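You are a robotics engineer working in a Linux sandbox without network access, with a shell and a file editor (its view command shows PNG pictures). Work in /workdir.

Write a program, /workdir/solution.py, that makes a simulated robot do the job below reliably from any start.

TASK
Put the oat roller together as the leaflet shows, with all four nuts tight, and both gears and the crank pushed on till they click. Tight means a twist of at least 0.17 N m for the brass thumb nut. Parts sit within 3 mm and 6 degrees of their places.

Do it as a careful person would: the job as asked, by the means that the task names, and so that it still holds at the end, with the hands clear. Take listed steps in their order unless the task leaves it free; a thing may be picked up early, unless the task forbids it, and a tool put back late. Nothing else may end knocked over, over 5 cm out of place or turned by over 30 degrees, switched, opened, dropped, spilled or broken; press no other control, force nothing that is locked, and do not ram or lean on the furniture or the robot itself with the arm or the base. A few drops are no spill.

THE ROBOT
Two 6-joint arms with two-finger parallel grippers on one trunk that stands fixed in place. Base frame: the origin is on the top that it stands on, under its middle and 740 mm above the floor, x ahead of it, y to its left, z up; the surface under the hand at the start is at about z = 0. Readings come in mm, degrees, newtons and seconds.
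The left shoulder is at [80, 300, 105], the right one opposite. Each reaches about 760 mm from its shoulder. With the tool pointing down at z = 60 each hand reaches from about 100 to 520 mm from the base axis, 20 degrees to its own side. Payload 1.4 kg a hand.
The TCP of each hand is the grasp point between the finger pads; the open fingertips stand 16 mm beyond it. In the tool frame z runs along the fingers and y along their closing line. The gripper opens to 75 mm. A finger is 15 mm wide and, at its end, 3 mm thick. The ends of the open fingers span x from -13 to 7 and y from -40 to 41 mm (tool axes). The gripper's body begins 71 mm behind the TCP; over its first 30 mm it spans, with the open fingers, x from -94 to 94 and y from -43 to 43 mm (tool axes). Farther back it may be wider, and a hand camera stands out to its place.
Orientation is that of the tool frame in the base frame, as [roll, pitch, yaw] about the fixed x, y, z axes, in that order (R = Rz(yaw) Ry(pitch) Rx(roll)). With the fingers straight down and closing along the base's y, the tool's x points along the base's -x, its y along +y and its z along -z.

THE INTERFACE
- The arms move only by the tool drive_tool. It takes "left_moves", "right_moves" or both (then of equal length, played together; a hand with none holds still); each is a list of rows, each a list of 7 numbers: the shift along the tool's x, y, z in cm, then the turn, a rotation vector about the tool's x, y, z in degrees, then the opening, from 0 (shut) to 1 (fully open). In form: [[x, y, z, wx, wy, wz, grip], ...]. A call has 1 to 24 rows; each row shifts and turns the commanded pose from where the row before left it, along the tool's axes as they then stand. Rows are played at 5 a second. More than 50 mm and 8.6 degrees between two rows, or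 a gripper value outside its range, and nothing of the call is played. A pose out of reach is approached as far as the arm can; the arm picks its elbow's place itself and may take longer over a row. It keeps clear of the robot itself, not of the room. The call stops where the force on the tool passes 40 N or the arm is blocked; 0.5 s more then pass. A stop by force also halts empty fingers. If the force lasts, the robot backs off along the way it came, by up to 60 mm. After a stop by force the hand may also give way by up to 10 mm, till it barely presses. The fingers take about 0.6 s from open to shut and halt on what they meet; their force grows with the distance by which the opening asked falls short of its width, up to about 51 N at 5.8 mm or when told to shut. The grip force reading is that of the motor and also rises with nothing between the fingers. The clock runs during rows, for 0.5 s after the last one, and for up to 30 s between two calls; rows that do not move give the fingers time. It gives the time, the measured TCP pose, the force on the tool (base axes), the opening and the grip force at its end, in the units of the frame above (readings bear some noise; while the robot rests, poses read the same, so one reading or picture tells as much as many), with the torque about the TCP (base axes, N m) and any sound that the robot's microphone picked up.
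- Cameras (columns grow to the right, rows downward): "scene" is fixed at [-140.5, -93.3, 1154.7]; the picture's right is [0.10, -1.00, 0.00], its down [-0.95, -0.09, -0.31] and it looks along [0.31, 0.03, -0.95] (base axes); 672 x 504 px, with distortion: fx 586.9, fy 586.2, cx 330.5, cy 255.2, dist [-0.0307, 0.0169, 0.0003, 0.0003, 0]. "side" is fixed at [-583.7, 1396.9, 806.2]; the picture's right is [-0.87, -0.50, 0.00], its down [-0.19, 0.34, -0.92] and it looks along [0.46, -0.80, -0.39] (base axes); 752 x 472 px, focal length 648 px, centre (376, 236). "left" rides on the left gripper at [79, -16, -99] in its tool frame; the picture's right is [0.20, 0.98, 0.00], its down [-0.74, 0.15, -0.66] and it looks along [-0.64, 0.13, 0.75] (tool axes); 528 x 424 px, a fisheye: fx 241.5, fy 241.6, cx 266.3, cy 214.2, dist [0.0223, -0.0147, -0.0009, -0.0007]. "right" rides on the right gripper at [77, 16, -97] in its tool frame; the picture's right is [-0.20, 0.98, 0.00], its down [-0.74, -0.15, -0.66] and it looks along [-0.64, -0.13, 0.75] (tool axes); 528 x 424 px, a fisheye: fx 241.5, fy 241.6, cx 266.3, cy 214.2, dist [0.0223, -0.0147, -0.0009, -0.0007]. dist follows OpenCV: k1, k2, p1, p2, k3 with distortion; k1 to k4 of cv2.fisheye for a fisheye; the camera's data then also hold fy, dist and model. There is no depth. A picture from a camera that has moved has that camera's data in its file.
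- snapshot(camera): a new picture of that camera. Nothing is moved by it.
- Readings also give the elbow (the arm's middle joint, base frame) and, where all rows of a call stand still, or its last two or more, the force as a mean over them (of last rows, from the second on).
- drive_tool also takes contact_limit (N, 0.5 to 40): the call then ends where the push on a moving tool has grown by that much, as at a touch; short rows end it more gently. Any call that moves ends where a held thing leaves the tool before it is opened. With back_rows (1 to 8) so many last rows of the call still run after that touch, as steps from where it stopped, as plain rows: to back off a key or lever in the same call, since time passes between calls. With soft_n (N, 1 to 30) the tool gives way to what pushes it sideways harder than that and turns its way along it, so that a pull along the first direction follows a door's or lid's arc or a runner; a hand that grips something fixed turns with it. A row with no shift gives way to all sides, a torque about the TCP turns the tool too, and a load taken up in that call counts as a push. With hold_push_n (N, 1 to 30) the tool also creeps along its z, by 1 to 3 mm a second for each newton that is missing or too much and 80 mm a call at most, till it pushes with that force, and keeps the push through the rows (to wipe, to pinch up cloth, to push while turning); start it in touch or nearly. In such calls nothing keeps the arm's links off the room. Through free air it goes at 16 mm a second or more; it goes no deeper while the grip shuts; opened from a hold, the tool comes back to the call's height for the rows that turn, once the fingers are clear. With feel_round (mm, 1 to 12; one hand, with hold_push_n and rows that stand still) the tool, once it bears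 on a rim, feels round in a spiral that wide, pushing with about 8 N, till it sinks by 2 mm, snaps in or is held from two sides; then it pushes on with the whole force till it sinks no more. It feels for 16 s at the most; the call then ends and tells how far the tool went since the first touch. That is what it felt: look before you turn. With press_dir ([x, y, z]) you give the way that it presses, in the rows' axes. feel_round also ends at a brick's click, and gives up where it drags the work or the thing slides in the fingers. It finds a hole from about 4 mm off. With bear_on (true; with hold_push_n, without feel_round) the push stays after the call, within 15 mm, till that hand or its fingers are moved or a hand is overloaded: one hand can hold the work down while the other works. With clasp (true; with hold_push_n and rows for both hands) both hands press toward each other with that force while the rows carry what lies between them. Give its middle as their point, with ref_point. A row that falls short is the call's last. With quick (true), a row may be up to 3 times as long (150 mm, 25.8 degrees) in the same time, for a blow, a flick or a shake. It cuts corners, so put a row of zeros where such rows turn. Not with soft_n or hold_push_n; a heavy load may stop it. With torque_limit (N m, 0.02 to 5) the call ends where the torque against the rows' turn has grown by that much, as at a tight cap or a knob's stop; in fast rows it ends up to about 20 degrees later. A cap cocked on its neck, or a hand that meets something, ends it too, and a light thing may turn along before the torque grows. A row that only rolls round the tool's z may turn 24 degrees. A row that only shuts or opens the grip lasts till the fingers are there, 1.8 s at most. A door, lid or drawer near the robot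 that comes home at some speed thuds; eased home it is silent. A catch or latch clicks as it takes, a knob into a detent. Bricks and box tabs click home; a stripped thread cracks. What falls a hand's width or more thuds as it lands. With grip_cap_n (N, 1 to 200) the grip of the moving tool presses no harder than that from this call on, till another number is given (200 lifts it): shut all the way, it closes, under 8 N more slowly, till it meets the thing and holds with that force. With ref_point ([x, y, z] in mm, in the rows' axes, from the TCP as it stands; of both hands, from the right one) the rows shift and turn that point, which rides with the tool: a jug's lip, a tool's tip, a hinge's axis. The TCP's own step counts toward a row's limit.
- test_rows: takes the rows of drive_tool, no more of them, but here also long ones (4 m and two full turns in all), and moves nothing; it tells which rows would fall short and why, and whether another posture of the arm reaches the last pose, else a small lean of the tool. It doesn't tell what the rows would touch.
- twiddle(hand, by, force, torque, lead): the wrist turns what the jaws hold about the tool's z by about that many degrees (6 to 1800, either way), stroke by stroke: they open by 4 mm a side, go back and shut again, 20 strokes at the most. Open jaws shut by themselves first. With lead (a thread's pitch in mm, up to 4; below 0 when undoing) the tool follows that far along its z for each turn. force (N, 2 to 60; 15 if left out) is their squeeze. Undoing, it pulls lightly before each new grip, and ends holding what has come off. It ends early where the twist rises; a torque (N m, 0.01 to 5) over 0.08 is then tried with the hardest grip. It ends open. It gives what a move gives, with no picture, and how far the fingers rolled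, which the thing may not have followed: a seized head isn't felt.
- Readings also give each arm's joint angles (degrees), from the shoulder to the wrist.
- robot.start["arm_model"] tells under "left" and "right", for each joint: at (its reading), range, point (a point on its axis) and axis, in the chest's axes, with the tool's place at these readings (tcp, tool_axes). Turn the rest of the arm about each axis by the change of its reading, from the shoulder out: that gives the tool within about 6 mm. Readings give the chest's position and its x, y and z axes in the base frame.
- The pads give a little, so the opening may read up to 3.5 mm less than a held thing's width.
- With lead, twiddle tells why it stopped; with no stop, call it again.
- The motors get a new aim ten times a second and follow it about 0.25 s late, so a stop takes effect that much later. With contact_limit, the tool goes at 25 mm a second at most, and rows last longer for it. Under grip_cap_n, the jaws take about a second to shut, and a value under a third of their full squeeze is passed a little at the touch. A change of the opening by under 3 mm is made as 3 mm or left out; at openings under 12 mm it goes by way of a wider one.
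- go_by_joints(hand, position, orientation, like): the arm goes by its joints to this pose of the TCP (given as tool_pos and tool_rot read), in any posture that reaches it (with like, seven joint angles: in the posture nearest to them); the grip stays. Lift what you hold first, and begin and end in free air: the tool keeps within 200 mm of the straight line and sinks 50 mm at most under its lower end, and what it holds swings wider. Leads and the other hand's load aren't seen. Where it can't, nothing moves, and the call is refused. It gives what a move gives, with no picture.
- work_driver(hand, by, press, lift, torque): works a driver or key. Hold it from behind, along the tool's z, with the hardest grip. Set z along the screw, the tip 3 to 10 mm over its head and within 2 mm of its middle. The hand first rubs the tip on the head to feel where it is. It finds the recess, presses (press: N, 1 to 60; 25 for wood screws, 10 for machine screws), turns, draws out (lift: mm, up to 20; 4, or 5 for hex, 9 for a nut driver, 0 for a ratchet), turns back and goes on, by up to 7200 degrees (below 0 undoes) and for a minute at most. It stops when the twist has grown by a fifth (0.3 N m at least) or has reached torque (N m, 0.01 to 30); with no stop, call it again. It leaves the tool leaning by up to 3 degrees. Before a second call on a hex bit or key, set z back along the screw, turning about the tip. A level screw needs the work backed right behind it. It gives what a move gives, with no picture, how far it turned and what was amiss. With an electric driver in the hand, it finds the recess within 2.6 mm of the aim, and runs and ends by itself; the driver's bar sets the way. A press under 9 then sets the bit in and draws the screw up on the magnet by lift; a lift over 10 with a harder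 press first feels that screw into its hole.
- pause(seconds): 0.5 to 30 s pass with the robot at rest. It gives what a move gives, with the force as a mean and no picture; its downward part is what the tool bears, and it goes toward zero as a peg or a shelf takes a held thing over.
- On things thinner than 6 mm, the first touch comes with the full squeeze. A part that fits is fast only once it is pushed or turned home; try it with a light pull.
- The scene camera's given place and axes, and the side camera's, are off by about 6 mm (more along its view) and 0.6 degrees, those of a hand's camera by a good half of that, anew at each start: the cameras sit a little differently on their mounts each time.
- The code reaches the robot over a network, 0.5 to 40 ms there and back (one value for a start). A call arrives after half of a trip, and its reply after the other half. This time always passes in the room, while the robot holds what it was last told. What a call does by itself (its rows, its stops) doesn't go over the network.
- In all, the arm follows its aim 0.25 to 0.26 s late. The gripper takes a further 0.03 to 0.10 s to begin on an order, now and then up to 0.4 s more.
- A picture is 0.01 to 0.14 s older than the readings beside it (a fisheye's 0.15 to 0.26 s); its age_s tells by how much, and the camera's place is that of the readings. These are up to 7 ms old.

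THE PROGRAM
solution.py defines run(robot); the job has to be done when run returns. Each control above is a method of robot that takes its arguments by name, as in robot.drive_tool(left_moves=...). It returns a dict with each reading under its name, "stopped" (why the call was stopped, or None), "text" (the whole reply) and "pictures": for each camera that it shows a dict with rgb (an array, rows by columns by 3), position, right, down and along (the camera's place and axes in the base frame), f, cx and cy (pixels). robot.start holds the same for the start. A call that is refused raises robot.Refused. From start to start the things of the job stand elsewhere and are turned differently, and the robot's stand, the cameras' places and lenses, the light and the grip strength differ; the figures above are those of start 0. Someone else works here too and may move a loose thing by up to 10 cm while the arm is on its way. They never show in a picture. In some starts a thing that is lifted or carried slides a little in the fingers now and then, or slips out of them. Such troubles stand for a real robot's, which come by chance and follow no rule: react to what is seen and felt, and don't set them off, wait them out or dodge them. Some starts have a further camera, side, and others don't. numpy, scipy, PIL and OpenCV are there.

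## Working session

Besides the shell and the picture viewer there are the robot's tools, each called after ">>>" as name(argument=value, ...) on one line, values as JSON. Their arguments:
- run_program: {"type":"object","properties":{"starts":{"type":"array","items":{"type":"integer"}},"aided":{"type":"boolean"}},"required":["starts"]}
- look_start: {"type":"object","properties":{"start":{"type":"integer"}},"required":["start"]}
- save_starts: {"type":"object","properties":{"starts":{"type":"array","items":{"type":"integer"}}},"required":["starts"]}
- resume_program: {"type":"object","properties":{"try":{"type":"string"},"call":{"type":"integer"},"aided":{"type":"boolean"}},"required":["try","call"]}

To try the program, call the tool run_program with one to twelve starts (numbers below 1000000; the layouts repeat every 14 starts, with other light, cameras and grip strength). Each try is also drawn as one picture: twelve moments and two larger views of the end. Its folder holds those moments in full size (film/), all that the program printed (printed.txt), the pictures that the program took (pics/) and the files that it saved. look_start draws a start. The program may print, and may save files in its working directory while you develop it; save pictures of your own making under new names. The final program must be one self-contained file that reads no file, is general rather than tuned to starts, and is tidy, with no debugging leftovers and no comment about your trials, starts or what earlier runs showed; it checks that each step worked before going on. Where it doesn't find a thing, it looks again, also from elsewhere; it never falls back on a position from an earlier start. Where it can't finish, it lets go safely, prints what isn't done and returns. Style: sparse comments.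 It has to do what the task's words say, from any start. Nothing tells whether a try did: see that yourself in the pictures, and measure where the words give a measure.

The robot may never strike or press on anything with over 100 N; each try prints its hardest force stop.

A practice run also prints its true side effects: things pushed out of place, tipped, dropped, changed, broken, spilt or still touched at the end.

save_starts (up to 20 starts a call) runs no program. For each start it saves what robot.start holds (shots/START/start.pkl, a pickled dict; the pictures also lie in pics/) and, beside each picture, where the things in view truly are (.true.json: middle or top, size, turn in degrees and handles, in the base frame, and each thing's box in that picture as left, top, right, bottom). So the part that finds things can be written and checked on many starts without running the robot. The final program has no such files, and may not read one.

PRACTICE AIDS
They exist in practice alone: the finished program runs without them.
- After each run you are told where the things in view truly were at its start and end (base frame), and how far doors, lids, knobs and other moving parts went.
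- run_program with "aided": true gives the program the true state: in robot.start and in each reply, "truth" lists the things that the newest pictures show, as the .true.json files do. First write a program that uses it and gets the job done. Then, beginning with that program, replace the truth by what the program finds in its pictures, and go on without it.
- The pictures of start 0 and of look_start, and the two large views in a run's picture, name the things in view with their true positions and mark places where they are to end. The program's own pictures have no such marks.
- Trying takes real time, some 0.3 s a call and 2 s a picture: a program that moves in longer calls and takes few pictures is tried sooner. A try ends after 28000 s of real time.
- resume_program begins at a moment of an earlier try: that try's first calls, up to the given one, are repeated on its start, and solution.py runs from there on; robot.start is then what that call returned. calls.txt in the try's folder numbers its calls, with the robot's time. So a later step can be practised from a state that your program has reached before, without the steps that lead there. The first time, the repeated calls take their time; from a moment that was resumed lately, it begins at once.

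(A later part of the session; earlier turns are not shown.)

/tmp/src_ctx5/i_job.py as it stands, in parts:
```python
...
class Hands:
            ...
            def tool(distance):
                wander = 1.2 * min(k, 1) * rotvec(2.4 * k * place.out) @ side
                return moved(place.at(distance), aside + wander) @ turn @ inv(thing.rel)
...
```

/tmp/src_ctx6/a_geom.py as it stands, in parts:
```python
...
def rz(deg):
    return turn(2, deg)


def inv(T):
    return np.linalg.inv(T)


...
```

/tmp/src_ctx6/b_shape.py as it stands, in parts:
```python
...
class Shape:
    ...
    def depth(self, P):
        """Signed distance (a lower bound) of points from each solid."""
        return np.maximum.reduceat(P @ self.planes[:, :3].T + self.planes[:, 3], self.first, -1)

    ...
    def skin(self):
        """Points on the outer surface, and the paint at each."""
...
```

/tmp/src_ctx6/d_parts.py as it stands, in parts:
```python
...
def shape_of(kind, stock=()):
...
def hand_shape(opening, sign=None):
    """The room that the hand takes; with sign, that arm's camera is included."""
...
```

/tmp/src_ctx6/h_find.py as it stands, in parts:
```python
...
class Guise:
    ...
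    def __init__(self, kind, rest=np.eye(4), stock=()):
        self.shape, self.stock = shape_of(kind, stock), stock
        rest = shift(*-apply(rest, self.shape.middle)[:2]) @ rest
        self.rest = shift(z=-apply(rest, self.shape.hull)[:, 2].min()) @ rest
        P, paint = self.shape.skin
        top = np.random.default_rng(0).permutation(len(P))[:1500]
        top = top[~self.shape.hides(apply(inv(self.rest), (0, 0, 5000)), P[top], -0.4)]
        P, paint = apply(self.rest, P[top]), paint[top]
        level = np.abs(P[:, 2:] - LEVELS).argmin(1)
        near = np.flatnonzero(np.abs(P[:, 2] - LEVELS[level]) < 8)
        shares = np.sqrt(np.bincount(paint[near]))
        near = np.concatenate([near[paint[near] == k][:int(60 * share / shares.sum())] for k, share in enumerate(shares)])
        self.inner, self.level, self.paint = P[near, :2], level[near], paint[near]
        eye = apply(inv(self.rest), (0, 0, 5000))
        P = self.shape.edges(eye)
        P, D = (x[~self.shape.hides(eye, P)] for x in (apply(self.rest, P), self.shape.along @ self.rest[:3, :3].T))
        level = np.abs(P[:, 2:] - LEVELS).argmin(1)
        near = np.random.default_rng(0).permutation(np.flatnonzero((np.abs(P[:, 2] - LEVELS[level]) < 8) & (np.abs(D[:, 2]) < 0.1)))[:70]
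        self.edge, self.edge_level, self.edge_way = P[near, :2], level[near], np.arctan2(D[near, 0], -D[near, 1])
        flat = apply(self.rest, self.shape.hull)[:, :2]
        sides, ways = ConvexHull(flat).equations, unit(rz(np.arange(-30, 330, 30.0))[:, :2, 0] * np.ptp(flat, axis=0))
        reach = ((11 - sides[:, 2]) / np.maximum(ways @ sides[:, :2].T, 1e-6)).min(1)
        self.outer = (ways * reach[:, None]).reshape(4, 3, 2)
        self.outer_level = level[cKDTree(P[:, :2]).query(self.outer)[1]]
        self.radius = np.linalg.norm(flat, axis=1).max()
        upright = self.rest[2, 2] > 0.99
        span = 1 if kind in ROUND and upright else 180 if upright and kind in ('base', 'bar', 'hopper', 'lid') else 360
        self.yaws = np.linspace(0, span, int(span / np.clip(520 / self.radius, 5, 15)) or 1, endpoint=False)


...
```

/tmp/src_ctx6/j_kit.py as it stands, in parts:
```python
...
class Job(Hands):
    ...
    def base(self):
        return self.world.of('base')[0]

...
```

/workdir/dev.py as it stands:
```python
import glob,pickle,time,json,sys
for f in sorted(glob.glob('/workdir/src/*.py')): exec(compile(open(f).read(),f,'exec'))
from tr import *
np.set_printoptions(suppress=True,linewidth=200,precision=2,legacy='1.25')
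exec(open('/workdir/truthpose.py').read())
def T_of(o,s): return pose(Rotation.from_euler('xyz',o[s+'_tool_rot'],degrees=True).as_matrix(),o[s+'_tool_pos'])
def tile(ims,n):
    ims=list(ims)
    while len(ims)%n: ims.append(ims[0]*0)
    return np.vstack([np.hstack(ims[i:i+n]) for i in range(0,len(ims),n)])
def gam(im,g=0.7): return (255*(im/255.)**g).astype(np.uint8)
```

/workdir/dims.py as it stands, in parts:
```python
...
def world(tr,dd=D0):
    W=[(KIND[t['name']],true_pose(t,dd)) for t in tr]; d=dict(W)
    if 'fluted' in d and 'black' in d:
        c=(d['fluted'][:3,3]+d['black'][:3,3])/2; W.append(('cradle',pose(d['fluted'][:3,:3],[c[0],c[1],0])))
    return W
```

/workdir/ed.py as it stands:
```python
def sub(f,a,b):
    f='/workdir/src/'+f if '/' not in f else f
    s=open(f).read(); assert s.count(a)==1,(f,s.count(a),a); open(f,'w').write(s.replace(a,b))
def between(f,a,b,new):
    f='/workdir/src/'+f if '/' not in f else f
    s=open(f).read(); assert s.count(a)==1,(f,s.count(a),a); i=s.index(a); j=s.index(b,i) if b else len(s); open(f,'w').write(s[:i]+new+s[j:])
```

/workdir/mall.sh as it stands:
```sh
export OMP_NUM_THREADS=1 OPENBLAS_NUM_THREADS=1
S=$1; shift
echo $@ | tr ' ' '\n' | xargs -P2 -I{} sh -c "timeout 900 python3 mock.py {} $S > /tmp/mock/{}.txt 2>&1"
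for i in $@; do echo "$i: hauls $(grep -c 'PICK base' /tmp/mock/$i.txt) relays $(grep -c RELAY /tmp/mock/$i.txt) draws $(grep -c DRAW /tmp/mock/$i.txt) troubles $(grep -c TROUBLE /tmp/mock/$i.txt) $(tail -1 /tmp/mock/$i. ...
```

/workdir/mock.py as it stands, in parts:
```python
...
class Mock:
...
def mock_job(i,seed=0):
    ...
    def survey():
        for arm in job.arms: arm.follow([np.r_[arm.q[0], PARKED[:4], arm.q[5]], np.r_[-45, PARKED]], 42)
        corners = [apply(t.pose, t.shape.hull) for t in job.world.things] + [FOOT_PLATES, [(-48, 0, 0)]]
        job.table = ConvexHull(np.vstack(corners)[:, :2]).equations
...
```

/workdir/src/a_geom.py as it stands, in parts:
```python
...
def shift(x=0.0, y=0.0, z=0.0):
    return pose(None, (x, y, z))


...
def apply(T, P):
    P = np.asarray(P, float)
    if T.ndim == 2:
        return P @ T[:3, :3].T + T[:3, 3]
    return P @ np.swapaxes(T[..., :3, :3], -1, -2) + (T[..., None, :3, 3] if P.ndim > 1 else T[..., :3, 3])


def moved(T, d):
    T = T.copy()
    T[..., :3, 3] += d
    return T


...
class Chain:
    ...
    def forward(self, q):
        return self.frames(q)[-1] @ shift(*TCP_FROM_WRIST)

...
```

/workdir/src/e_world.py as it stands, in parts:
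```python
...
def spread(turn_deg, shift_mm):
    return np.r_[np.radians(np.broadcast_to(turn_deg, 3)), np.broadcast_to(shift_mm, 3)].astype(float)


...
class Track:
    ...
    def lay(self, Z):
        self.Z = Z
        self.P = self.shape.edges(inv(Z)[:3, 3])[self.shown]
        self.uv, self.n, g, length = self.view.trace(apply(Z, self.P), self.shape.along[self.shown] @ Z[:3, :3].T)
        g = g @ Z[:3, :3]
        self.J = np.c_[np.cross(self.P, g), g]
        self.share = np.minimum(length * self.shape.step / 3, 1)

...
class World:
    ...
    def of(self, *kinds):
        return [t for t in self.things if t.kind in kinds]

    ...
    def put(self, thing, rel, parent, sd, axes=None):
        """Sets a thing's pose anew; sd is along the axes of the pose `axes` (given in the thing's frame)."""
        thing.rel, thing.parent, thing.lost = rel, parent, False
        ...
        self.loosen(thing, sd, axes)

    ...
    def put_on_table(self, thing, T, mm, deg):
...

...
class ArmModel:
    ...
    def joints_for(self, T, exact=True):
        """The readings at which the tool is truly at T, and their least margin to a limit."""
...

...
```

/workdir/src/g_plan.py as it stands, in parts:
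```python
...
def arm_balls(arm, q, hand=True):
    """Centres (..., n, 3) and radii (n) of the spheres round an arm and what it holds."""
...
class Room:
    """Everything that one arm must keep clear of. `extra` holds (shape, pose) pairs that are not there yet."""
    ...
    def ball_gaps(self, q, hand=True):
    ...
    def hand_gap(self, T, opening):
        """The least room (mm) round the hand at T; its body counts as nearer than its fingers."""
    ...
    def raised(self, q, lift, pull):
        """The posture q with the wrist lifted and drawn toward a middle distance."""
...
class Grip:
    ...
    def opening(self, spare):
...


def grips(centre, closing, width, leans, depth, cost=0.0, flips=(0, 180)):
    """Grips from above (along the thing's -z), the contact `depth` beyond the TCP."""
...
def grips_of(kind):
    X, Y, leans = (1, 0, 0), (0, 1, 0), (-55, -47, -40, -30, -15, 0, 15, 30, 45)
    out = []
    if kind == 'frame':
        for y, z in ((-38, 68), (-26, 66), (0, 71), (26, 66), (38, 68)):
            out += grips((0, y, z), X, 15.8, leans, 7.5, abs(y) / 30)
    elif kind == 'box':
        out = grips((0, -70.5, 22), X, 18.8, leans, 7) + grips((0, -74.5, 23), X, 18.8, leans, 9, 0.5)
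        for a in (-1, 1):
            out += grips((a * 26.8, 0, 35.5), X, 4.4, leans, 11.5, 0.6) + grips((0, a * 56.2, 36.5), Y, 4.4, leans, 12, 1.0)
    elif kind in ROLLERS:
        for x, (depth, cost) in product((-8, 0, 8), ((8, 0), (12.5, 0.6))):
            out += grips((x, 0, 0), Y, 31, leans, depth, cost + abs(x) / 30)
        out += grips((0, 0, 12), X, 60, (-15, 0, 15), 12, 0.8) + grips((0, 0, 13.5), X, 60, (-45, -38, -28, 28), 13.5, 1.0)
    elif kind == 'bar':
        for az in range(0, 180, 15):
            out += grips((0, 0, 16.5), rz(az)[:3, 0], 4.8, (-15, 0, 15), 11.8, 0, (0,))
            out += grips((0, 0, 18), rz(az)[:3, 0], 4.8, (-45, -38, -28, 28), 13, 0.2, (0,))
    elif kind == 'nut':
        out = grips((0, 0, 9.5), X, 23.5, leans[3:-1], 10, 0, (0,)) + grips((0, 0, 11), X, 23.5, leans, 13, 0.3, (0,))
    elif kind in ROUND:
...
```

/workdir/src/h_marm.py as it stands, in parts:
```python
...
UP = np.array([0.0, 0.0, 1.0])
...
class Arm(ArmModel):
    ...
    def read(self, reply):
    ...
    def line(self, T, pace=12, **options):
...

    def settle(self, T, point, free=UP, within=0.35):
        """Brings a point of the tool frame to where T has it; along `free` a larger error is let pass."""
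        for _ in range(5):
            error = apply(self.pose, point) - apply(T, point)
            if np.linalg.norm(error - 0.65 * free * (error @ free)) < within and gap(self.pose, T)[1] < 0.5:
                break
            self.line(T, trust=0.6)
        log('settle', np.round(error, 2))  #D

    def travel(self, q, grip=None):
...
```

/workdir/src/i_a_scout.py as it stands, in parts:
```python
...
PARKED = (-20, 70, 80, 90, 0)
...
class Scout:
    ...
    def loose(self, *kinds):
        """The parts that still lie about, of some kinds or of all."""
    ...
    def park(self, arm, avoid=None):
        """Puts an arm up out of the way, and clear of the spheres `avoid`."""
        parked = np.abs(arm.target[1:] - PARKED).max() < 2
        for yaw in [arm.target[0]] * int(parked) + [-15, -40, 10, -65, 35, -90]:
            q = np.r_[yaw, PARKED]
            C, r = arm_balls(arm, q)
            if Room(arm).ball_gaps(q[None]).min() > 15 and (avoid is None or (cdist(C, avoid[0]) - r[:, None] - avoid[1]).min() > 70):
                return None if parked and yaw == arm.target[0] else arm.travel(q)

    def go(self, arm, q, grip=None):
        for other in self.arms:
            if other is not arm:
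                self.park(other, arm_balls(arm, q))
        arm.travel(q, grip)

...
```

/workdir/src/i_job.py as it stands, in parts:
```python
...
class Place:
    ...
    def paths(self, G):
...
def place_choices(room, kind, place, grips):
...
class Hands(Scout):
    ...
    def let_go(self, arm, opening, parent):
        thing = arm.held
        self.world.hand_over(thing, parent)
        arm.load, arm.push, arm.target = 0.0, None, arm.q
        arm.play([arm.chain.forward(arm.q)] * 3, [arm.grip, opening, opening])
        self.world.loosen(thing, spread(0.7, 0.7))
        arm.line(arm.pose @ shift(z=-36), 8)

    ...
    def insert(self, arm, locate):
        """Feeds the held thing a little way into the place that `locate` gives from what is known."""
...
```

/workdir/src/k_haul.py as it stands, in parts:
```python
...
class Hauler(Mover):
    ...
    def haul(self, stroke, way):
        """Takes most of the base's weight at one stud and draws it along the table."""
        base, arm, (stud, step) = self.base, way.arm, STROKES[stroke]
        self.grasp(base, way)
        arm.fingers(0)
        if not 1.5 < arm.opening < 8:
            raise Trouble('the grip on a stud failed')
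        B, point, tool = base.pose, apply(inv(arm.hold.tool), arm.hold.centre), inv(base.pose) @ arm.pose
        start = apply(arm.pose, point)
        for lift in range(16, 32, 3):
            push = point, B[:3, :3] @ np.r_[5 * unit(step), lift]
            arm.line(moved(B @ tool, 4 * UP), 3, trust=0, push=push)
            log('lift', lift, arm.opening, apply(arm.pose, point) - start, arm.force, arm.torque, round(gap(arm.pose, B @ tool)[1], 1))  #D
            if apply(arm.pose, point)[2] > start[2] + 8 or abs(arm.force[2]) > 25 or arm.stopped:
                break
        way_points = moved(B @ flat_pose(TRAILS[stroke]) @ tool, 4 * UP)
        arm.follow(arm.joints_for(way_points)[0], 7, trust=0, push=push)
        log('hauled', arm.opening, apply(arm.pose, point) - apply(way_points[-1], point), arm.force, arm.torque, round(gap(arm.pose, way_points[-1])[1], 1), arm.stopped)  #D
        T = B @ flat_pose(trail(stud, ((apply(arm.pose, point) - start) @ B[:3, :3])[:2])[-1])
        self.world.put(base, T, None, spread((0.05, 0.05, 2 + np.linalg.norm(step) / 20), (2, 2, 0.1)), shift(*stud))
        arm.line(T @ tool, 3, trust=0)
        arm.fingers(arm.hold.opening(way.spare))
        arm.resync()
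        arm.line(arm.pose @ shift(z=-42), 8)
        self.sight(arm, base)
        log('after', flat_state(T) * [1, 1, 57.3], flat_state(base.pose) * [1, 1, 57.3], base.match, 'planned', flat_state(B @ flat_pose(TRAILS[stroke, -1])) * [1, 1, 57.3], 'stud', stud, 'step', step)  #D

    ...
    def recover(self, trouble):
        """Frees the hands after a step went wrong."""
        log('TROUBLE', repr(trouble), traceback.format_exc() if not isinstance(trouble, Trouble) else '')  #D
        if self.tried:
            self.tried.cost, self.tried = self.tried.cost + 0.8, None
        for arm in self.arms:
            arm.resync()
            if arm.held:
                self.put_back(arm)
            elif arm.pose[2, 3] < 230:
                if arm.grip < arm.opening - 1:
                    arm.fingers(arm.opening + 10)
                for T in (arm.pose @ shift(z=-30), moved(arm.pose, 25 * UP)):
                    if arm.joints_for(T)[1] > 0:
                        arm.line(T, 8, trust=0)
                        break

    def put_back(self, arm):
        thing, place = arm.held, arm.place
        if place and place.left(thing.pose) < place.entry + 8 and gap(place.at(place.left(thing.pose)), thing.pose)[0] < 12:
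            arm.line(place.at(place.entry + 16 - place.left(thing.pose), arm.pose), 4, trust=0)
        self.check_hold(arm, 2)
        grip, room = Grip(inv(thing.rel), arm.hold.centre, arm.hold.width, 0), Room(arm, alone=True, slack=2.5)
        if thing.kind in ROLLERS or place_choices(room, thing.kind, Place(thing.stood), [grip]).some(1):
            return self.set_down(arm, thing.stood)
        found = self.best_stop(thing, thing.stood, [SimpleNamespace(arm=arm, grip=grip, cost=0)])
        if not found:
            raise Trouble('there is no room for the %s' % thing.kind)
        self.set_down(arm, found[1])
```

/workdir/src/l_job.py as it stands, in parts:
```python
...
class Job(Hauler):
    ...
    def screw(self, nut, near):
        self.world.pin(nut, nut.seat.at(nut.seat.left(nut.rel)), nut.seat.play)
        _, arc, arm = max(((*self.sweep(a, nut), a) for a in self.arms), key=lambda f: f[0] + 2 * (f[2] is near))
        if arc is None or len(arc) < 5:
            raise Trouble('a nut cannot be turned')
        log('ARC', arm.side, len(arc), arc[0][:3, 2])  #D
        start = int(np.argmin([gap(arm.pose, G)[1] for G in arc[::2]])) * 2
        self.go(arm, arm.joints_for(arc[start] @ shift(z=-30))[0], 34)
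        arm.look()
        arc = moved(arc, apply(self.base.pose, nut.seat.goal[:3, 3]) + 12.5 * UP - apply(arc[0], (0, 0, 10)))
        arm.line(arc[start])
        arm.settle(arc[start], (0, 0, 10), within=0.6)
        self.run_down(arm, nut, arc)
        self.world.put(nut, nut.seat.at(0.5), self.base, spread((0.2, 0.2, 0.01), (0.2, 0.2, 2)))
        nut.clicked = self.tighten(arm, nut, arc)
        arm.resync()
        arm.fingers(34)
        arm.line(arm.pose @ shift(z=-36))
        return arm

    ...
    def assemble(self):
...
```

```bash
cd /workdir
for i in 0 1 3 5 8 11; do echo == $i; grep -B3 -m2 TROUBLE /tmp/mock/$i.txt | cut -c1-190; done; for i in 0 1 2 3 5 6 8 9 10 11 12 13; do grep ROUTE /tmp/mock/$i.txt | head -1 | cut -c1-170; done
```

```text
== 0
75 16.9 CARRY box 0.3 tool z [ 0.5   0.03 -0.87]
80 17.9 FETCH box [2.5] [1.4, 1.8]
80 17.9 PICK box right [158. 145.   0.] tool z [ 0.  0. -1.] x [1.   0.07 0.  ] centre [  0.  -70.5  22. ] cost 0.0 2.45 6
80 23.3 TROUBLE Trouble('no clear way for the right arm') 
81 23.7 FETCH box [2.8] [1.8, 2.2]
81 23.7 PICK box right [158. 145.   0.] tool z [ 0.  0. -1.] x [1.   0.07 0.  ] centre [  0.  -74.5  23. ] cost 0.5 2.82 6
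81 29.0 TROUBLE Trouble('no clear way for the right arm') 
== 1
192 62.8 PICK nut left [585. 423.   0.] tool z [ 0.5   0.05 -0.87] x [-0.86 -0.09 -0.5 ] centre [ 0.  0. 11.] cost 0.6 1.68 6
197 63.4 CARRY nut 0.5 tool z [ 0.39 -0.32 -0.87]
204 63.8 ARC left 17 [ 0.17  0.2  -0.97]
225 64.0 TROUBLE Trouble('a pose is out of reach') 
--
226 66.9 PICK nut left [681. 239.   0.] tool z [ 0.64 -0.   -0.77] x [-0.77 -0.   -0.64] centre [ 0.  0. 11.] cost 0.83 2.17 6
232 67.7 CARRY nut 0.5 tool z [ 0.23 -0.6  -0.77]
239 68.3 ARC left 19 [ 0.2   0.17 -0.97]
259 68.5 TROUBLE Trouble('a pose is out of reach') 
== 3
131 60.6 PICK nut right [330.  28.   0.] tool z [ 0.35  0.35 -0.87] x [-0.61 -0.61 -0.5 ] centre [ 0.  0. 11.] cost 0.6 1.56 6
136 61.2 CARRY nut 0.4 tool z [ 0.43 -0.26 -0.87]
143 62.0 ARC right 19 [ 0.04  0.25 -0.97]
163 62.2 TROUBLE Trouble('a pose is out of reach') 
--
164 65.8 PICK nut right [337. 144.   0.] tool z [ 0.32  0.56 -0.77] x [-0.38 -0.66 -0.64] centre [ 0.  0. 11.] cost 0.83 1.81 6
170 66.4 CARRY nut 0.4 tool z [ 0.55 -0.34 -0.77]
177 66.8 ARC right 17 [ 0.04  0.25 -0.97]
198 66.9 TROUBLE Trouble('a pose is out of reach') 
== 5
191 72.0 PICK nut left [518. 418.   0.] tool z [ 0.48  0.14 -0.87] x [-0.83 -0.24 -0.5 ] centre [ 0.  0. 11.] cost 0.6 1.68 6
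197 72.2 CARRY nut 0.6 tool z [ 0.29 -0.4  -0.87]
204 73.1 ARC left 17 [ 0.24  0.09 -0.97]
225 73.2 TROUBLE Trouble('a pose is out of reach') 
--
226 75.6 PICK nut left [401. 154.  -4.] tool z [ 0.22 -0.13 -0.97] x [-0.84  0.48 -0.26] centre [ 0.  0. 11.] cost 0.37 2.87 6
232 76.1 CARRY nut 1.4 tool z [ 0.2  -0.16 -0.97]
239 77.0 ARC left 15 [ 0.54  0.2  -0.82]
261 77.1 TROUBLE Trouble('a pose is out of reach') 
== 8
274 65.9 PICK nut right [53. 60.  0.] tool z [-0.5   0.07 -0.87] x [-0.86  0.12  0.5 ] centre [ 0.  0. 11.] cost 0.6 2.49 6
279 66.6 CARRY nut 1.2 tool z [ 0.08  0.49 -0.87]
286 67.7 ARC right 15 [-0.    0.57 -0.82]
308 68.6 TROUBLE Trouble('a pose is out of reach') 
== 11
194 57.4 PICK nut right [292. 122.   0.] tool z [ 0.22  0.45 -0.87] x [-0.38 -0.78 -0.5 ] centre [ 0.  0. 11.] cost 0.6 1.6 6
200 58.3 CARRY nut 0.5 tool z [ 0.37 -0.33 -0.87]
207 59.5 ARC right 17 [ 0.09  0.24 -0.97]
228 59.8 TROUBLE Trouble('a pose is out of reach') 
2 8.5 ROUTE 5.6 [104, 20] from [ 205. -101.    3.] to [ 227.42 -104.26   63.22] 2.1 1.8 ['frame']
2 12.8 ROUTE 5.7 [29, 31] from [ 343.    227.   -125.01] to [ 340.36   85.8  -188.89] 2.2 1.6 ['box']
2 11.8 ROUTE 7.3 [32, 32] from [ 230. -333.  -63.] to [ 403.94 -367.18 -132.63] 3.5 1.7 ['frame']
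2 10.3 ROUTE 6.4 [50, 26] from [ 371.   -335.    164.01] to [ 386.13 -307.98  238.35] 4.4 1.7 []
2 12.4 ROUTE 2.5 [] from [322.   -45.   -84.01] to [322.   -45.   -84.01] 2.5 1.7 []
2 11.3 ROUTE 11.8 [87, 71, 65, 86] from [ 347.   -382.    145.01] to [254.97 -55.55  99.35] 3.2 3.1 ['frame', 'bar', 'nut']
2 6.4 ROUTE 11.0 [52, 11, 53, 53] from [ 239.   -421.    168.01] to [ 419.78 -162.92  260.49] 5.5 3.6 ['frame']
2 5.6 ROUTE 7.5 [77, 77] from [ 326. -174.   47.] to [354.12   1.02 116.63] 2.5 2.3 ['box', 'nut']
2 4.5 ROUTE 8.9 [48, 49, 47, 104] from [ 481. -222.  -42.] to [ 225.43 -108.62   56.75] 3.4 3.2 ['nut']
2 6.5 ROUTE 11.7 [14, 47] from [ 288.   -434.   -157.01] to [ 431.78 -293.48 -131.61] 8.2 3.1 ['box']
2 6.0 ROUTE 9.4 [107, 23, 103, 80] from [ 338. -169.  -45.] to [288.53 -59.33  93.21] 3.9 3.5 ['frame']
2 6.3 ROUTE 8.0 [101, 79, 103] from [498. -59.  46.] to [345.61  35.64 122.49] 3.5 3.5 ['box']
```

```bash
cd /workdir; python3 -c "
import cv2,numpy as np
ims=[cv2.imread('/tmp/mock/%d.png'%i) for i in range(14)]; ims=[i if i is not None else np.zeros((300,460,3),np.uint8) for i in ims]; ims+=[ims[0]*0+255]*2
cv2.imwrite('v/lay.png',np.vstack([np.hstack(ims[4*k:4*k+4]) for k in range(4)]))"
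```

```text
(no output)
```

View /workdir/v/lay.png

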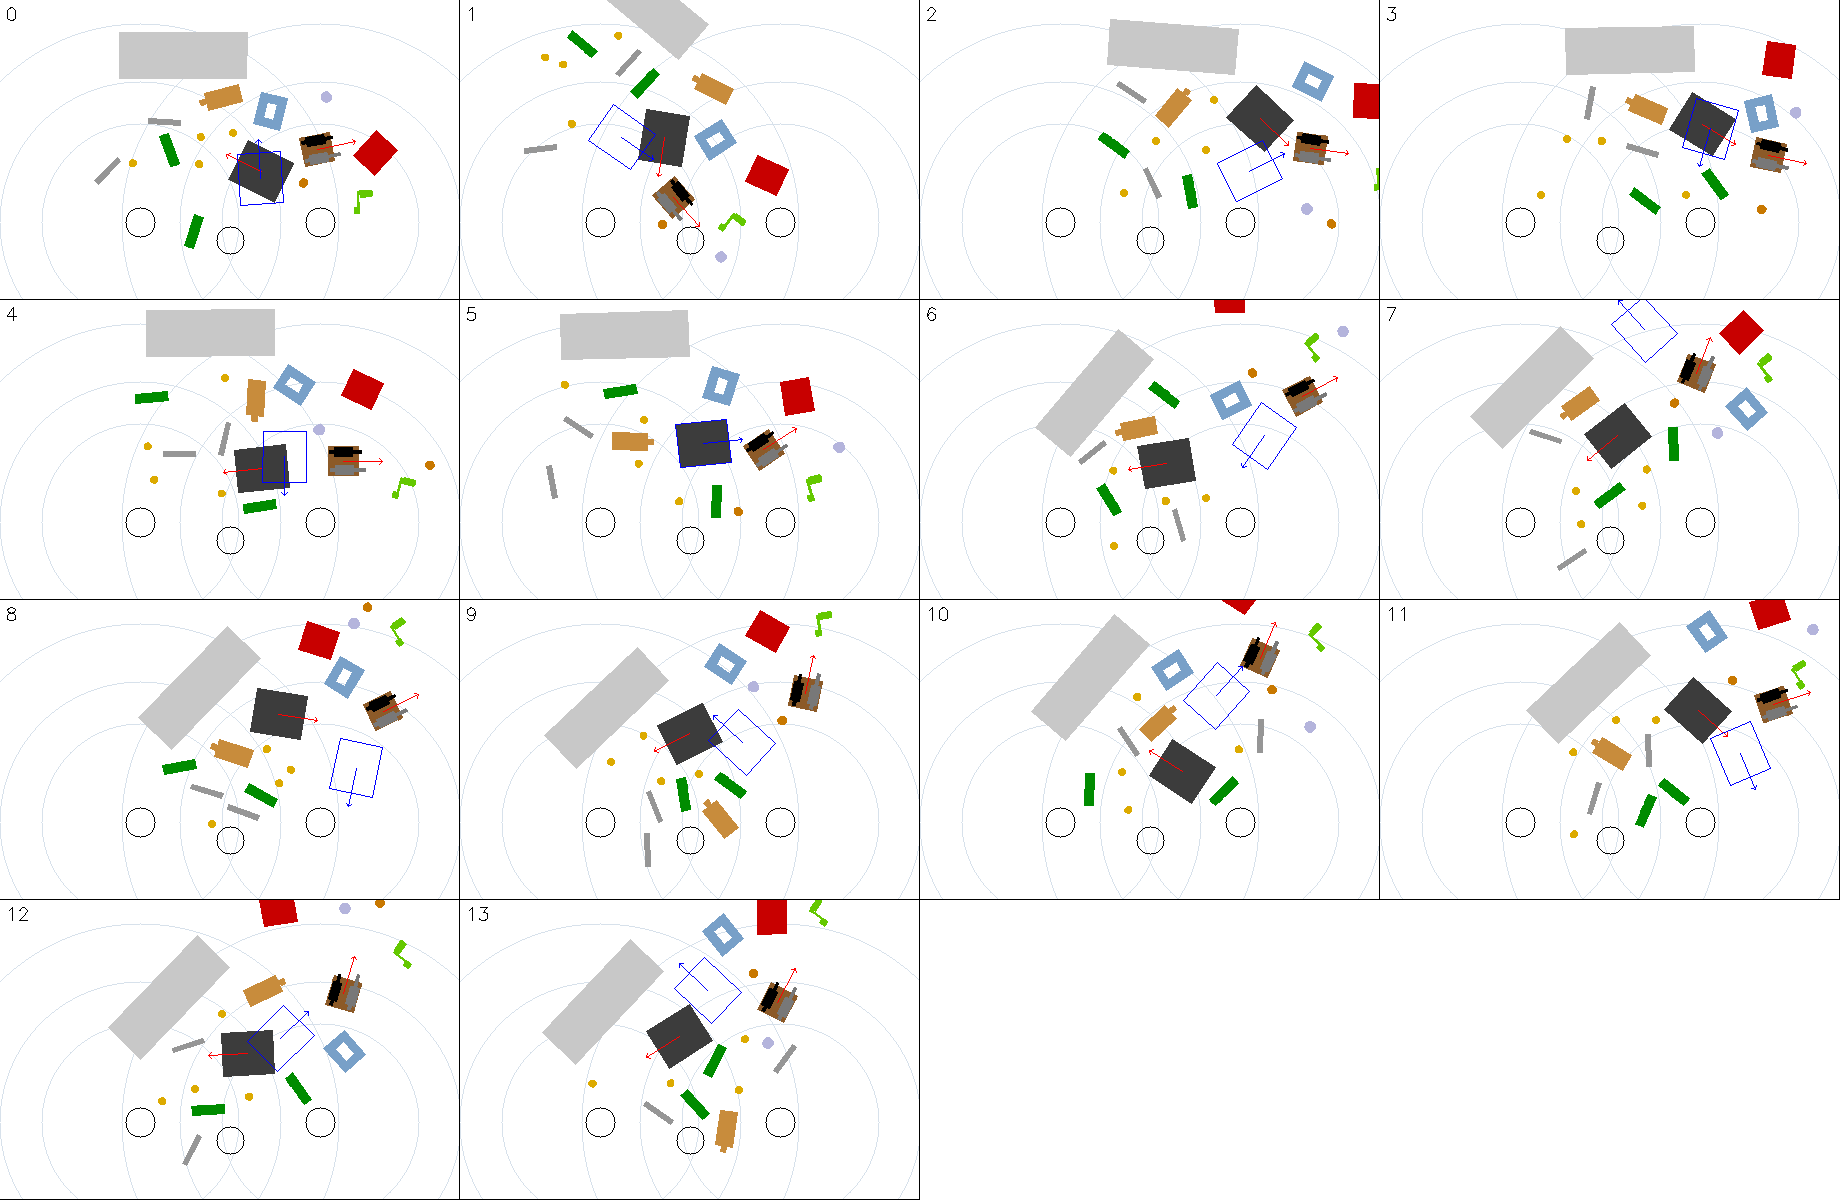

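```bash
cd /workdir; python3 - <<'E'
import sys; sys.path.insert(0,'/workdir')
from ed import *
sub('g_plan.py','''            out += grips((a * 26.8, 0, 35.5), X, 4.4, leans, 11.5, 0.6) + grips((0, a * 56.2, 36.5), Y, 4.4, leans, 12, 1.0)
''','''            out += grips((a * 26.8, 0, 35.5), X, 4.4, leans, 11.5, 0.6)
            for x in (-10, 0, 10):
                out += grips((x, a * 56.2, 36.5), Y, 4.4, range(-30, 31, 10), 12, 1.0)
''')
sub('h_marm.py','''    def settle(self''','''    def retreat(self, distance=36):
        """Draws the hand back along its fingers, as far as the joints allow."""
        ways = [self.pose @ shift(z=-distance * k) for k in (1, 0.8, 0.6)] + [moved(self.pose, distance * k * UP) for k in (0.7, 0.4)]
        for T in ways:
            if self.joints_for(T)[1] > -2.5:
                return self.line(T, 8)

    def settle(self''')
sub('i_job.py','arm.line(arm.pose @ shift(z=-36), 8)','arm.retreat()')
sub('k_haul.py','arm.line(arm.pose @ shift(z=-42), 8)','arm.retreat(42)')
between('k_haul.py','''                for T in (arm.pose @ shift(z=-30)''','''    def put_back''','''                arm.retreat(30)

''')
sub('l_job.py','arm.line(arm.pose @ shift(z=-36))','arm.retreat()')
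E
grep -n 'nut' /tmp/mock/5.txt | cut -c1-150; sed -n 8,22p /tmp/mock/0.txt | cut -c1-170
```

```text
33:123 58.6 FETCH nut [1.5, 1.6, 1.6] [0.8, 0.8, 0.8]
34:123 58.6 PICK nut right [129.  36.   0.] tool z [ 0.03  0.26 -0.97] x [-0.1  -0.96 -0.26] centre [ 0.  0. 11.] cost 0.37 1.53 6
35:129 59.1 CARRY nut 0.7 tool z [ 0.16  0.2  -0.97]
37:157 66.4 FETCH nut [1.6, 1.6, 1.7] [0.8, 0.8, 0.8]
38:157 66.4 PICK nut right [254. 171.   0.] tool z [ 0.14  0.48 -0.87] x [-0.24 -0.83 -0.5 ] centre [ 0.  0. 11.] cost 0.6 1.59 6
39:162 67.0 CARRY nut 0.5 tool z [ 0.5   0.05 -0.87]
41:191 72.0 FETCH nut [1.7, 1.7, 2.3] [0.8, 0.8, 1.0]
42:191 72.0 PICK nut left [518. 418.   0.] tool z [ 0.48  0.14 -0.87] x [-0.83 -0.24 -0.5 ] centre [ 0.  0. 11.] cost 0.6 1.68 6
43:197 72.2 CARRY nut 0.6 tool z [ 0.29 -0.4  -0.87]
46:226 75.6 FETCH nut [2.9] [0.8, 1.0, 1.2]
47:226 75.6 PICK nut left [401. 154.  -4.] tool z [ 0.22 -0.13 -0.97] x [-0.84  0.48 -0.26] centre [ 0.  0. 11.] cost 0.37 2.87 6
48:232 76.1 CARRY nut 1.4 tool z [ 0.2  -0.16 -0.97]
26 11.9 PICK base right [168. -16.   0.] tool z [ 0.2   0.16 -0.97] x [-0.76 -0.59 -0.26] centre [-39. -42. 100.] cost 0.07 1.78 6
41 12.8 ROUTE 2.1 [] from [ 227.42 -104.26   63.22] to [ 227.42 -104.26   63.22] 2.1 1.8 []
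41 13.1 FETCH frame [2.0, 3.0] [0.9, 1.0, 1.1]
41 13.1 PICK frame left [298. 209.   0.] tool z [ 0.69  0.25 -0.68] x [-0.64 -0.23 -0.73] centre [ 0.  0. 71.] cost 0.73 1.99 6
47 13.3 CARRY frame 0.4 tool z [ 0.65 -0.33 -0.68]
56 14.0 FETCH frame [3.0] [1.0, 1.0, 1.1]
56 14.0 PICK frame left [ 26. 113.   0.] tool z [ 0.48 -0.15 -0.87] x [-0.83  0.25 -0.5 ] centre [  0. -26.  66.] cost 1.16 3.05 6
61 14.4 CARRY frame 0.8 tool z [ 0.45 -0.22 -0.87]
70 15.5 FETCH box [] [1.4, 1.8]
70 16.3 RELAY box [473.  32.  20.] 13 2 [158. 145.]
70 16.3 PICK box left [476.  23.   0.] tool z [ 0.12 -0.49 -0.87] x [-0.21  0.84 -0.5 ] centre [26.8  0.  35.5] cost 0.9 1.4 6
75 16.9 CARRY box 0.3 tool z [ 0.5   0.03 -0.87]
80 17.9 FETCH box [2.5] [1.4, 1.8]
80 17.9 PICK box right [158. 145.   0.] tool z [ 0.  0. -1.] x [1.   0.07 0.  ] centre [  0.  -70.5  22. ] cost 0.0 2.45 6
80 23.3 TROUBLE Trouble('no clear way for the right arm') 
```

```bash
cd /workdir; export OMP_NUM_THREADS=1 OPENBLAS_NUM_THREADS=1; python3 - <<'E'
import pickle
L=pickle.load(open('layouts.pkl','rb'))
for i in L:
    for k,T in L[i]:
        if k=='nut' and abs(T[2,3])>0.5: print(i,T[:3,3]); T[2,3]=0
pickle.dump(L,open('layouts.pkl','wb'))
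E
cat > /tmp/d.py <<'E'
import sys; sys.argv=['x']; __name__='d'
exec(open('mock.py').read())
job=mock_job(0)
_r=Room.route
def route(self,a,b):
    w=_r(self,a,b)
    if w is None:
        print('a',a,'b',b); g=self.ball_gaps(np.array([a,b])); print(np.round(g[1]).astype(int)); print(np.round(g[0]).astype(int)); C,r=arm_balls(self.arm,b); print(np.round(C[g[1].argmin()]),r[g[1].argmin()], [h.q for h in job.arms])
        T=self.arm.chain.forward(b)
        for lift in (40,90,150,230):
            for pull in (0,.35,1):
                p=self.raised(b,lift,pull); G=self.ball_gaps(np.linspace(b,p,10)); print(lift,pull,np.round(p),G.min(1).round(),G.min(0).argmin())
        sys.exit()
    return w
Room.route=route
log=lambda *a:None
job.assemble()
E
timeout 300 python3 /tmp/d.py
```

```text
0 [357.57661695 -10.8062791   -3.97007688]
1 [608.37027017 481.99622777  -4.        ]
2 [ 467.13704201 -214.63649053   -3.9854227 ]
5 [400.53278887 153.54073148  -3.99558287]
6 [ 139.18523595 -185.39668994   -3.97766554]
7 [163.5585715  114.34633898  -3.98165998]
8 [ 233.9536726  -201.85022131   -4.        ]
9 [220.23384931 -30.46047611  -4.        ]
10 [225.58132098  94.51286868  -4.        ]
11 [ 399.38030012 -153.31103906   -3.97673679]
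12 [144.91746394 -63.14849973  -4.        ]
13 [ 335.10559897 -182.45088384   -3.9788133 ]
a [-15. -20.  70.  80.  90.   0.] b [ 92.22  38.61  65.12  76.27  90.   -91.78]
[ 20  20  20  20  20  20  20  14 -19 -43 -41 -45 -44 -46  -7  20  20  20  16  -1  -8 -15 -27 -11 -22  20  20  20   9  11  20  20  12  20   8   0  10  20  16  -7 -12  -2  -2   9   8 -20 -30 -34 -20
 -36 -19  17  18 -10   3  12  20   8   4   6  16 -14 -12 -12 -21 -20  -9  -3 -30 -22 -32 -13 -28 -34  -2   5 -16 -15  -8  -1 -14  -1  -5  11  20 -37 -39 -27 -15 -19 -11 -38 -41 -28 -28 -37 -12 -17
  -2  20 -31 -34 -11 -11   1 -30 -30 -17  -2  13  14 -33 -36 -25 -31 -38 -35 -29 -39 -39 -24 -10   3  14 -34 -32 -14 -27 -39 -24 -34 -38 -28 -32 -30 -31 -26 -27 -31 -29 -28 -32 -28 -24 -32 -22 -29]
[20 20 20 20 20 20 20 20 20 20 20 20 20 20 20 20 20 20 20 20 20 20 20 20 20 20 20 20 20 20 20 20 20 20 20 20 20 20 20 20 20 20 20 20 20 20 20 20 20 20 20 20 20 20 20 20 20 20 20 20 20 20 20 20 20 20
 20 20 20 20 20 20 20 20 20 20 20 20 20 20 20 20 20 20 20 20 20 20 20 20 20 20 20 20 20 20 20 20 20 20 20 20 20 20 20 20 20 20 20 20 20 20 20 20 20 20 20 20 20 20 20 20 20 20 20 20 20 20 20 20 20 20
 20 20 20 20 20 20 20 20 20 20 20 20 20 20 20]
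[ 43. 137. 237.] 42.0 [array([ 80.58, -18.36, 131.35,  64.  , 119.62,  83.61]), array([-15., -20.,  70.,  80.,  90.,   0.])]
40 0 [ 92.  40.  54.  84.  90. -92.] [-46. -48. -50. -51. -51. -50. -48. -46. -45. -49.] 13
40 0.35 [ 92.  20.  84.  76.  90. -92.] [-46. -49. -52. -55. -53. -47. -47. -45. -47. -50.] 13
40 1 [ 92.  -9. 116.  73.  90. -92.] [-46. -55. -48. -46. -51. -40. -30. -25. -15.  -0.] 13
90 0 [ 92.  43.  38.  84.  90. -92.] [-46. -49. -49. -47. -47. -49. -50. -50. -49. -53.] 86
90 0.35 [ 92.  22.  70.  84.  90. -92.] [-46. -51. -50. -51. -61. -63. -54. -62. -62. -60.] 114
90 1 [ 92.  -9. 104.  84.  90. -92.] [-46. -54. -48. -56. -58. -54. -52. -32. -10.  14.] 114
150 0 [ 92.  38.  38.  84.  90. -92.] [-46. -51. -47. -46. -47. -54. -63. -57. -58. -64.] 124
150 0.35 [ 92.  28.  46.  84.  90. -92.] [-46. -51. -47. -60. -62. -63. -64. -63. -66. -65.] 119
150 1 [ 92.  -5.  87.  84.  90. -92.] [-46. -51. -63. -59. -59. -59. -55. -53. -39. -18.] 114
230 0 [ 92.  32.  38.  84.  90. -92.] [-46. -51. -46. -53. -58. -58. -63. -64. -66. -61.] 118
230 0.35 [ 92.  27.  38.  84.  90. -92.] [-46. -50. -54. -59. -62. -68. -64. -60. -59. -57.] 118
230 1 [ 92.   6.  54.  84.  90. -92.] [-46. -48. -58. -65. -61. -61. -64. -60. -57. -25.] 114
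```

```bash
cd /workdir; python3 - <<'E'
import sys; sys.path.insert(0,'/workdir')
from ed import *
sub('h_find.py','self.rest = shift(z=-apply(rest, self.shape.hull)[:, 2].min()) @ rest','self.rest = shift(z=max(-apply(rest, self.shape.hull)[:, 2].min(), 0)) @ rest')
between('i_a_scout.py','''        parked = np.abs''','''    def go(self''','''        parked, room = np.abs(arm.target[1:] - PARKED).max() < 2, Room(arm)

        def space(yaw):
            C, r = arm_balls(arm, np.r_[yaw, PARKED])
            if room.ball_gaps(np.r_[yaw, PARKED][None]).min() < 15:
                return -np.inf
            return 0 if avoid is None else min((cdist(C, avoid[0]) - r[:, None] - avoid[1])[5:].min(), 70)

        yaw = max([arm.target[0]] * int(parked) + [-15, -40, 10, -65, 35, -90], key=space)
        if not parked or yaw != arm.target[0]:
            arm.travel(np.r_[yaw, PARKED])

''')
E
(sh mall.sh 0 0 1 6 7 9 12 13 3 > /tmp/mock/all.txt 2>&1; cat /tmp/mock/all.txt)
```

```text
0: hauls 2 relays 3 draws 0 troubles 0 DONE pics 150 rows 3437 calls 369 cpu 104
1: hauls 2 relays 3 draws 0 troubles 1 DONE pics 151 rows 3274 calls 360 cpu 109
6: hauls 4 relays 4 draws 0 troubles 5 FAILED the box cannot be brought to its place pics 61 rows 1010 calls 137 cpu 40
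7: hauls 4 relays 2 draws 0 troubles 5 FAILED the box cannot be brought to its place pics 49 rows 800 calls 112 cpu 34
9: hauls 2 relays 3 draws 0 troubles 5 FAILED the box cannot be brought to its place pics 47 rows 740 calls 98 cpu 34
12: hauls 4 relays 2 draws 0 troubles 5 FAILED the box cannot be brought to its place pics 49 rows 807 calls 113 cpu 32
13: hauls 3 relays 2 draws 0 troubles 5 FAILED the box cannot be brought to its place pics 45 rows 769 calls 103 cpu 27
3: hauls 2 relays 2 draws 0 troubles 0 DONE pics 138 rows 2945 calls 329 cpu 84
```

```bash
cd /workdir; export OMP_NUM_THREADS=1 OPENBLAS_NUM_THREADS=1; grep -B3 TROUBLE /tmp/mock/1.txt | cut -c1-170; cat > /tmp/d.py <<'E'
import sys; sys.argv=['x']; __name__='d'
exec(open('mock.py').read())
job=mock_job(7); job.survey()
for t in job.loose(): t.lost=True
job.world.put_on_table(job.base,shift(347,-25)@rz(128),1,1)
for t,s in zip(job.world.of('frame'),SEATS['frame']): job.world.put(t,s.goal,job.base,spread(1,1))
place=SEATS['box'][0].on(job.base.pose); gs=grips_of('box')
for arm in job.arms:
    room=Room(arm,alone=True); ch=place_choices(room,'box',place,gs)
    for i,g in enumerate(gs):
        if abs(g.centre[1])>50:
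            P=ch.paths[i][0]; gaps=[room.hand_gap(T,g.opening(2)) for T in P]
            if min(gaps)>-3: print(arm.side,g.centre,np.round(g.tool[:3,2],2),np.round(g.tool[:3,0],2),np.round(gaps,1),np.round(arm.joints_for(P,False)[1]))
E
timeout 300 python3 /tmp/d.py
```

```text
272 81.3 ARC left 15 [ 0.5   0.29 -0.82]
295 84.2 FETCH white gear [3.5, 3.7] [2.4, 2.6, 2.8]
295 84.2 PICK white gear right [ -56. -104.    0.] tool z [ 0.24  0.44 -0.87] x [-0.42 -0.76 -0.5 ] centre [0. 0. 9.] cost 0.6 3.48 6
296 93.0 TROUBLE Trouble('no clear way for the right arm') 
left [  0.  -70.5  22. ] [ 0.  0. -1.] [0. 1. 0.] [ 6.1  9.4  8.7  9.  12. ] [ 13.   3.   9.   5. -21.]
left [  0.  -70.5  22. ] [ 0.    0.26 -0.97] [0.   0.97 0.26] [11.8 11.9 12.  12.  12. ] [  6.  -5.   1.  -5. -24.]
left [  0.  -70.5  22. ] [ 0.    0.5  -0.87] [0.   0.87 0.5 ] [10.2 12.  12.  12.  12. ] [ -6. -23. -14. -23. -29.]
left [  0.  -70.5  22. ] [ 0.    0.71 -0.71] [0.   0.71 0.71] [10.5 12.  12.  12.  12. ] [-25. -30. -27. -29. -35.]
left [  0.  -70.5  22. ] [-0.    0.82 -0.57] [ 0.   -0.57 -0.82] [ 8.  12.   7.5  2.1 12. ] [-36. -40. -38. -40. -45.]
left [  0.  -70.5  22. ] [-0.    0.73 -0.68] [ 0.   -0.68 -0.73] [ 8.4 12.  12.  12.  12. ] [-19. -34. -32. -34. -39.]
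left [  0.  -70.5  22. ] [-0.    0.64 -0.77] [ 0.   -0.77 -0.64] [ 7.4 12.  12.  12.  12. ] [-10. -24. -17. -30. -35.]
left [  0.  -74.5  23. ] [ 0.  0. -1.] [0. 1. 0.] [ 9.8 12.  12.  12.  12. ] [ 12.   2.   8.   3. -21.]
left [  0.  -74.5  23. ] [ 0.    0.26 -0.97] [0.   0.97 0.26] [12. 12. 12. 12. 12.] [  4.  -7.  -1.  -7. -25.]
left [  0.  -74.5  23. ] [ 0.    0.5  -0.87] [0.   0.87 0.5 ] [12. 12. 12. 12. 12.] [ -8. -24. -19. -23. -29.]
left [  0.  -74.5  23. ] [ 0.    0.71 -0.71] [0.   0.71 0.71] [12. 12. 12. 12. 12.] [-26. -30. -28. -31. -36.]
left [  0.  -74.5  23. ] [-0.    0.82 -0.57] [ 0.   -0.57 -0.82] [10.1 12.   5.1  0.6 12. ] [-36. -40. -38. -40. -46.]
left [  0.  -74.5  23. ] [-0.    0.73 -0.68] [ 0.   -0.68 -0.73] [10.3 12.  12.  12.  12. ] [-22. -35. -32. -34. -40.]
left [  0.  -74.5  23. ] [-0.    0.64 -0.77] [ 0.   -0.77 -0.64] [ 8.8 12.  12.  12.  12. ] [-12. -30. -20. -30. -36.]
left [  0.  -74.5  23. ] [-0.    0.5  -0.87] [ 0.   -0.87 -0.5 ] [ 5.8 12.  11.  12.  12. ] [ -2. -13.  -7. -14. -31.]
left [  0.  -56.2  36.5] [ 0.34  0.   -0.94] [-0.94  0.   -0.34] [-0.4 12.   3.9  4.2 12. ] [-52. -52. -52. -53. -52.]
left [  0.  -56.2  36.5] [-0.34 -0.   -0.94] [ 0.94  0.   -0.34] [-0.4 12.   3.9  4.2 12. ] [38. 29. 35. 32. 14.]
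left [ 0.  56.2 36.5] [ 0.34  0.   -0.94] [-0.94  0.   -0.34] [-0.4 12.   3.9  4.2 12. ] [-58. -58. -58. -58. -58.]
left [ 0.  56.2 36.5] [-0.34 -0.   -0.94] [ 0.94  0.   -0.34] [-0.4 12.   3.9  4.2 12. ] [39. 30. 36. 33. 16.]
right [  0.  -70.5  22. ] [ 0.  0. -1.] [0. 1. 0.] [ 6.1  9.4  8.7  9.  12. ] [-15. -27. -20. -26. -49.]
right [  0.  -70.5  22. ] [ 0.    0.26 -0.97] [0.   0.97 0.26] [11.8 11.9 12.  12.  12. ] [-58. -70. -67. -76. -90.]
right [  0.  -70.5  22. ] [ 0.    0.5  -0.87] [0.   0.87 0.5 ] [10.2 12.  12.  12.  12. ] [ -99. -108. -110. -122. -125.]
right [  0.  -70.5  22. ] [ 0.    0.71 -0.71] [0.   0.71 0.71] [10.5 12.  12.  12.  12. ] [-133. -139. -147. -162. -152.]
right [  0.  -70.5  22. ] [-0.    0.82 -0.57] [ 0.   -0.57 -0.82] [ 8.  12.   9.9  4.  12. ] [-110. -119. -126. -142. -135.]
right [  0.  -70.5  22. ] [-0.    0.73 -0.68] [ 0.   -0.68 -0.73] [ 8.4 12.  12.  12.  12. ] [ -90. -100. -105. -120. -118.]
right [  0.  -70.5  22. ] [-0.    0.64 -0.77] [ 0.   -0.77 -0.64] [ 7.4 12.  12.  12.  12. ] [ -72.  -83.  -85.  -99. -102.]
right [  0.  -74.5  23. ] [ 0.  0. -1.] [0. 1. 0.] [ 9.8 12.  12.  12.  12. ] [-19. -31. -24. -30. -53.]
right [  0.  -74.5  23. ] [ 0.    0.26 -0.97] [0.   0.97 0.26] [12. 12. 12. 12. 12.] [-63. -75. -71. -80. -95.]
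right [  0.  -74.5  23. ] [ 0.    0.5  -0.87] [0.   0.87 0.5 ] [12. 12. 12. 12. 12.] [-104. -113. -115. -128. -131.]
right [  0.  -74.5  23. ] [ 0.    0.71 -0.71] [0.   0.71 0.71] [12. 12. 12. 12. 12.] [-139. -145. -153. -168. -158.]
right [  0.  -74.5  23. ] [-0.    0.82 -0.57] [ 0.   -0.57 -0.82] [10.1 12.   7.4  3.1 12. ] [-116. -125. -132. -148. -141.]
right [  0.  -74.5  23. ] [-0.    0.73 -0.68] [ 0.   -0.68 -0.73] [10.3 12.  12.  12.  12. ] [ -96. -106. -111. -126. -124.]
right [  0.  -74.5  23. ] [-0.    0.64 -0.77] [ 0.   -0.77 -0.64] [ 8.8 12.  12.  12.  12. ] [ -77.  -88.  -90. -104. -107.]
right [  0.  -74.5  23. ] [-0.    0.5  -0.87] [ 0.   -0.87 -0.5 ] [ 5.8 12.  11.  12.  12. ] [-58. -60. -60. -72. -81.]
right [  0.  -56.2  36.5] [ 0.34  0.   -0.94] [-0.94  0.   -0.34] [-0.4 12.   3.9  4.2 12. ] [ 10.  -2.   5.  -0. -23.]
right [  0.  -56.2  36.5] [-0.34 -0.   -0.94] [ 0.94  0.   -0.34] [-0.4 12.   3.9  4.2 12. ] [  4.  -8.  -1.  -7. -26.]
right [ 0.  56.2 36.5] [ 0.34  0.   -0.94] [-0.94  0.   -0.34] [-0.4 12.   3.9  4.2 12. ] [24. 14. 19. 15.  1.]
right [ 0.  56.2 36.5] [-0.34 -0.   -0.94] [ 0.94  0.   -0.34] [-0.4 12.   3.9  4.2 12. ] [17.  9. 14. 10. -5.]
```

```bash
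cd /workdir; export OMP_NUM_THREADS=1 OPENBLAS_NUM_THREADS=1; cat > /tmp/d.py <<'E'
import sys; sys.argv=['x']; __name__='d'
exec(open('mock.py').read())
kit=np.vstack([apply(s.goal,shape_of('frame').skin[0]) for s in SEATS['frame']]+[shape_of('base').skin[0]])
for lean in range(-32,-10,3):
    row=[]
    for x in range(-8,9,2):
        g=grips((x,56.2,36.5),(0,1,0),4.4,(lean,),12,0,(0,))[0]; G=SEATS['box'][0].goal@g.tool
        row.append(hand_shape(13,1.0).depth(apply(inv(G),kit))[:,:6].min())
    print(lean,np.round(row,1))
E
timeout 300 python3 /tmp/d.py
```

```text
-32 [-10.8 -10.8 -10.1 -10.1  -9.5  -8.4  -7.2  -5.8  -4.1]
-29 [-10.8 -10.1  -9.9  -8.7  -7.4  -6.3  -4.5  -2.8  -1.1]
-26 [-10.1  -8.8  -7.3  -5.9  -4.1  -2.3  -0.5   1.3   0.7]
-23 [-7.2 -5.7 -3.8 -2.  -0.2  1.7  0.6 -1.2 -3. ]
-20 [-3.8 -1.9 -0.   1.8  0.3 -1.5 -3.2 -5.  -6.7]
-17 [-0.   1.5 -0.2 -1.9 -3.6 -5.3 -7.  -7.3 -7.6]
-14 [-0.9 -2.6 -4.2 -5.9 -7.2 -7.9 -8.1 -8.4 -8.7]
-11 [-5.1 -6.7 -7.6 -8.6 -8.8 -9.  -9.2 -9.4 -9.7]
```

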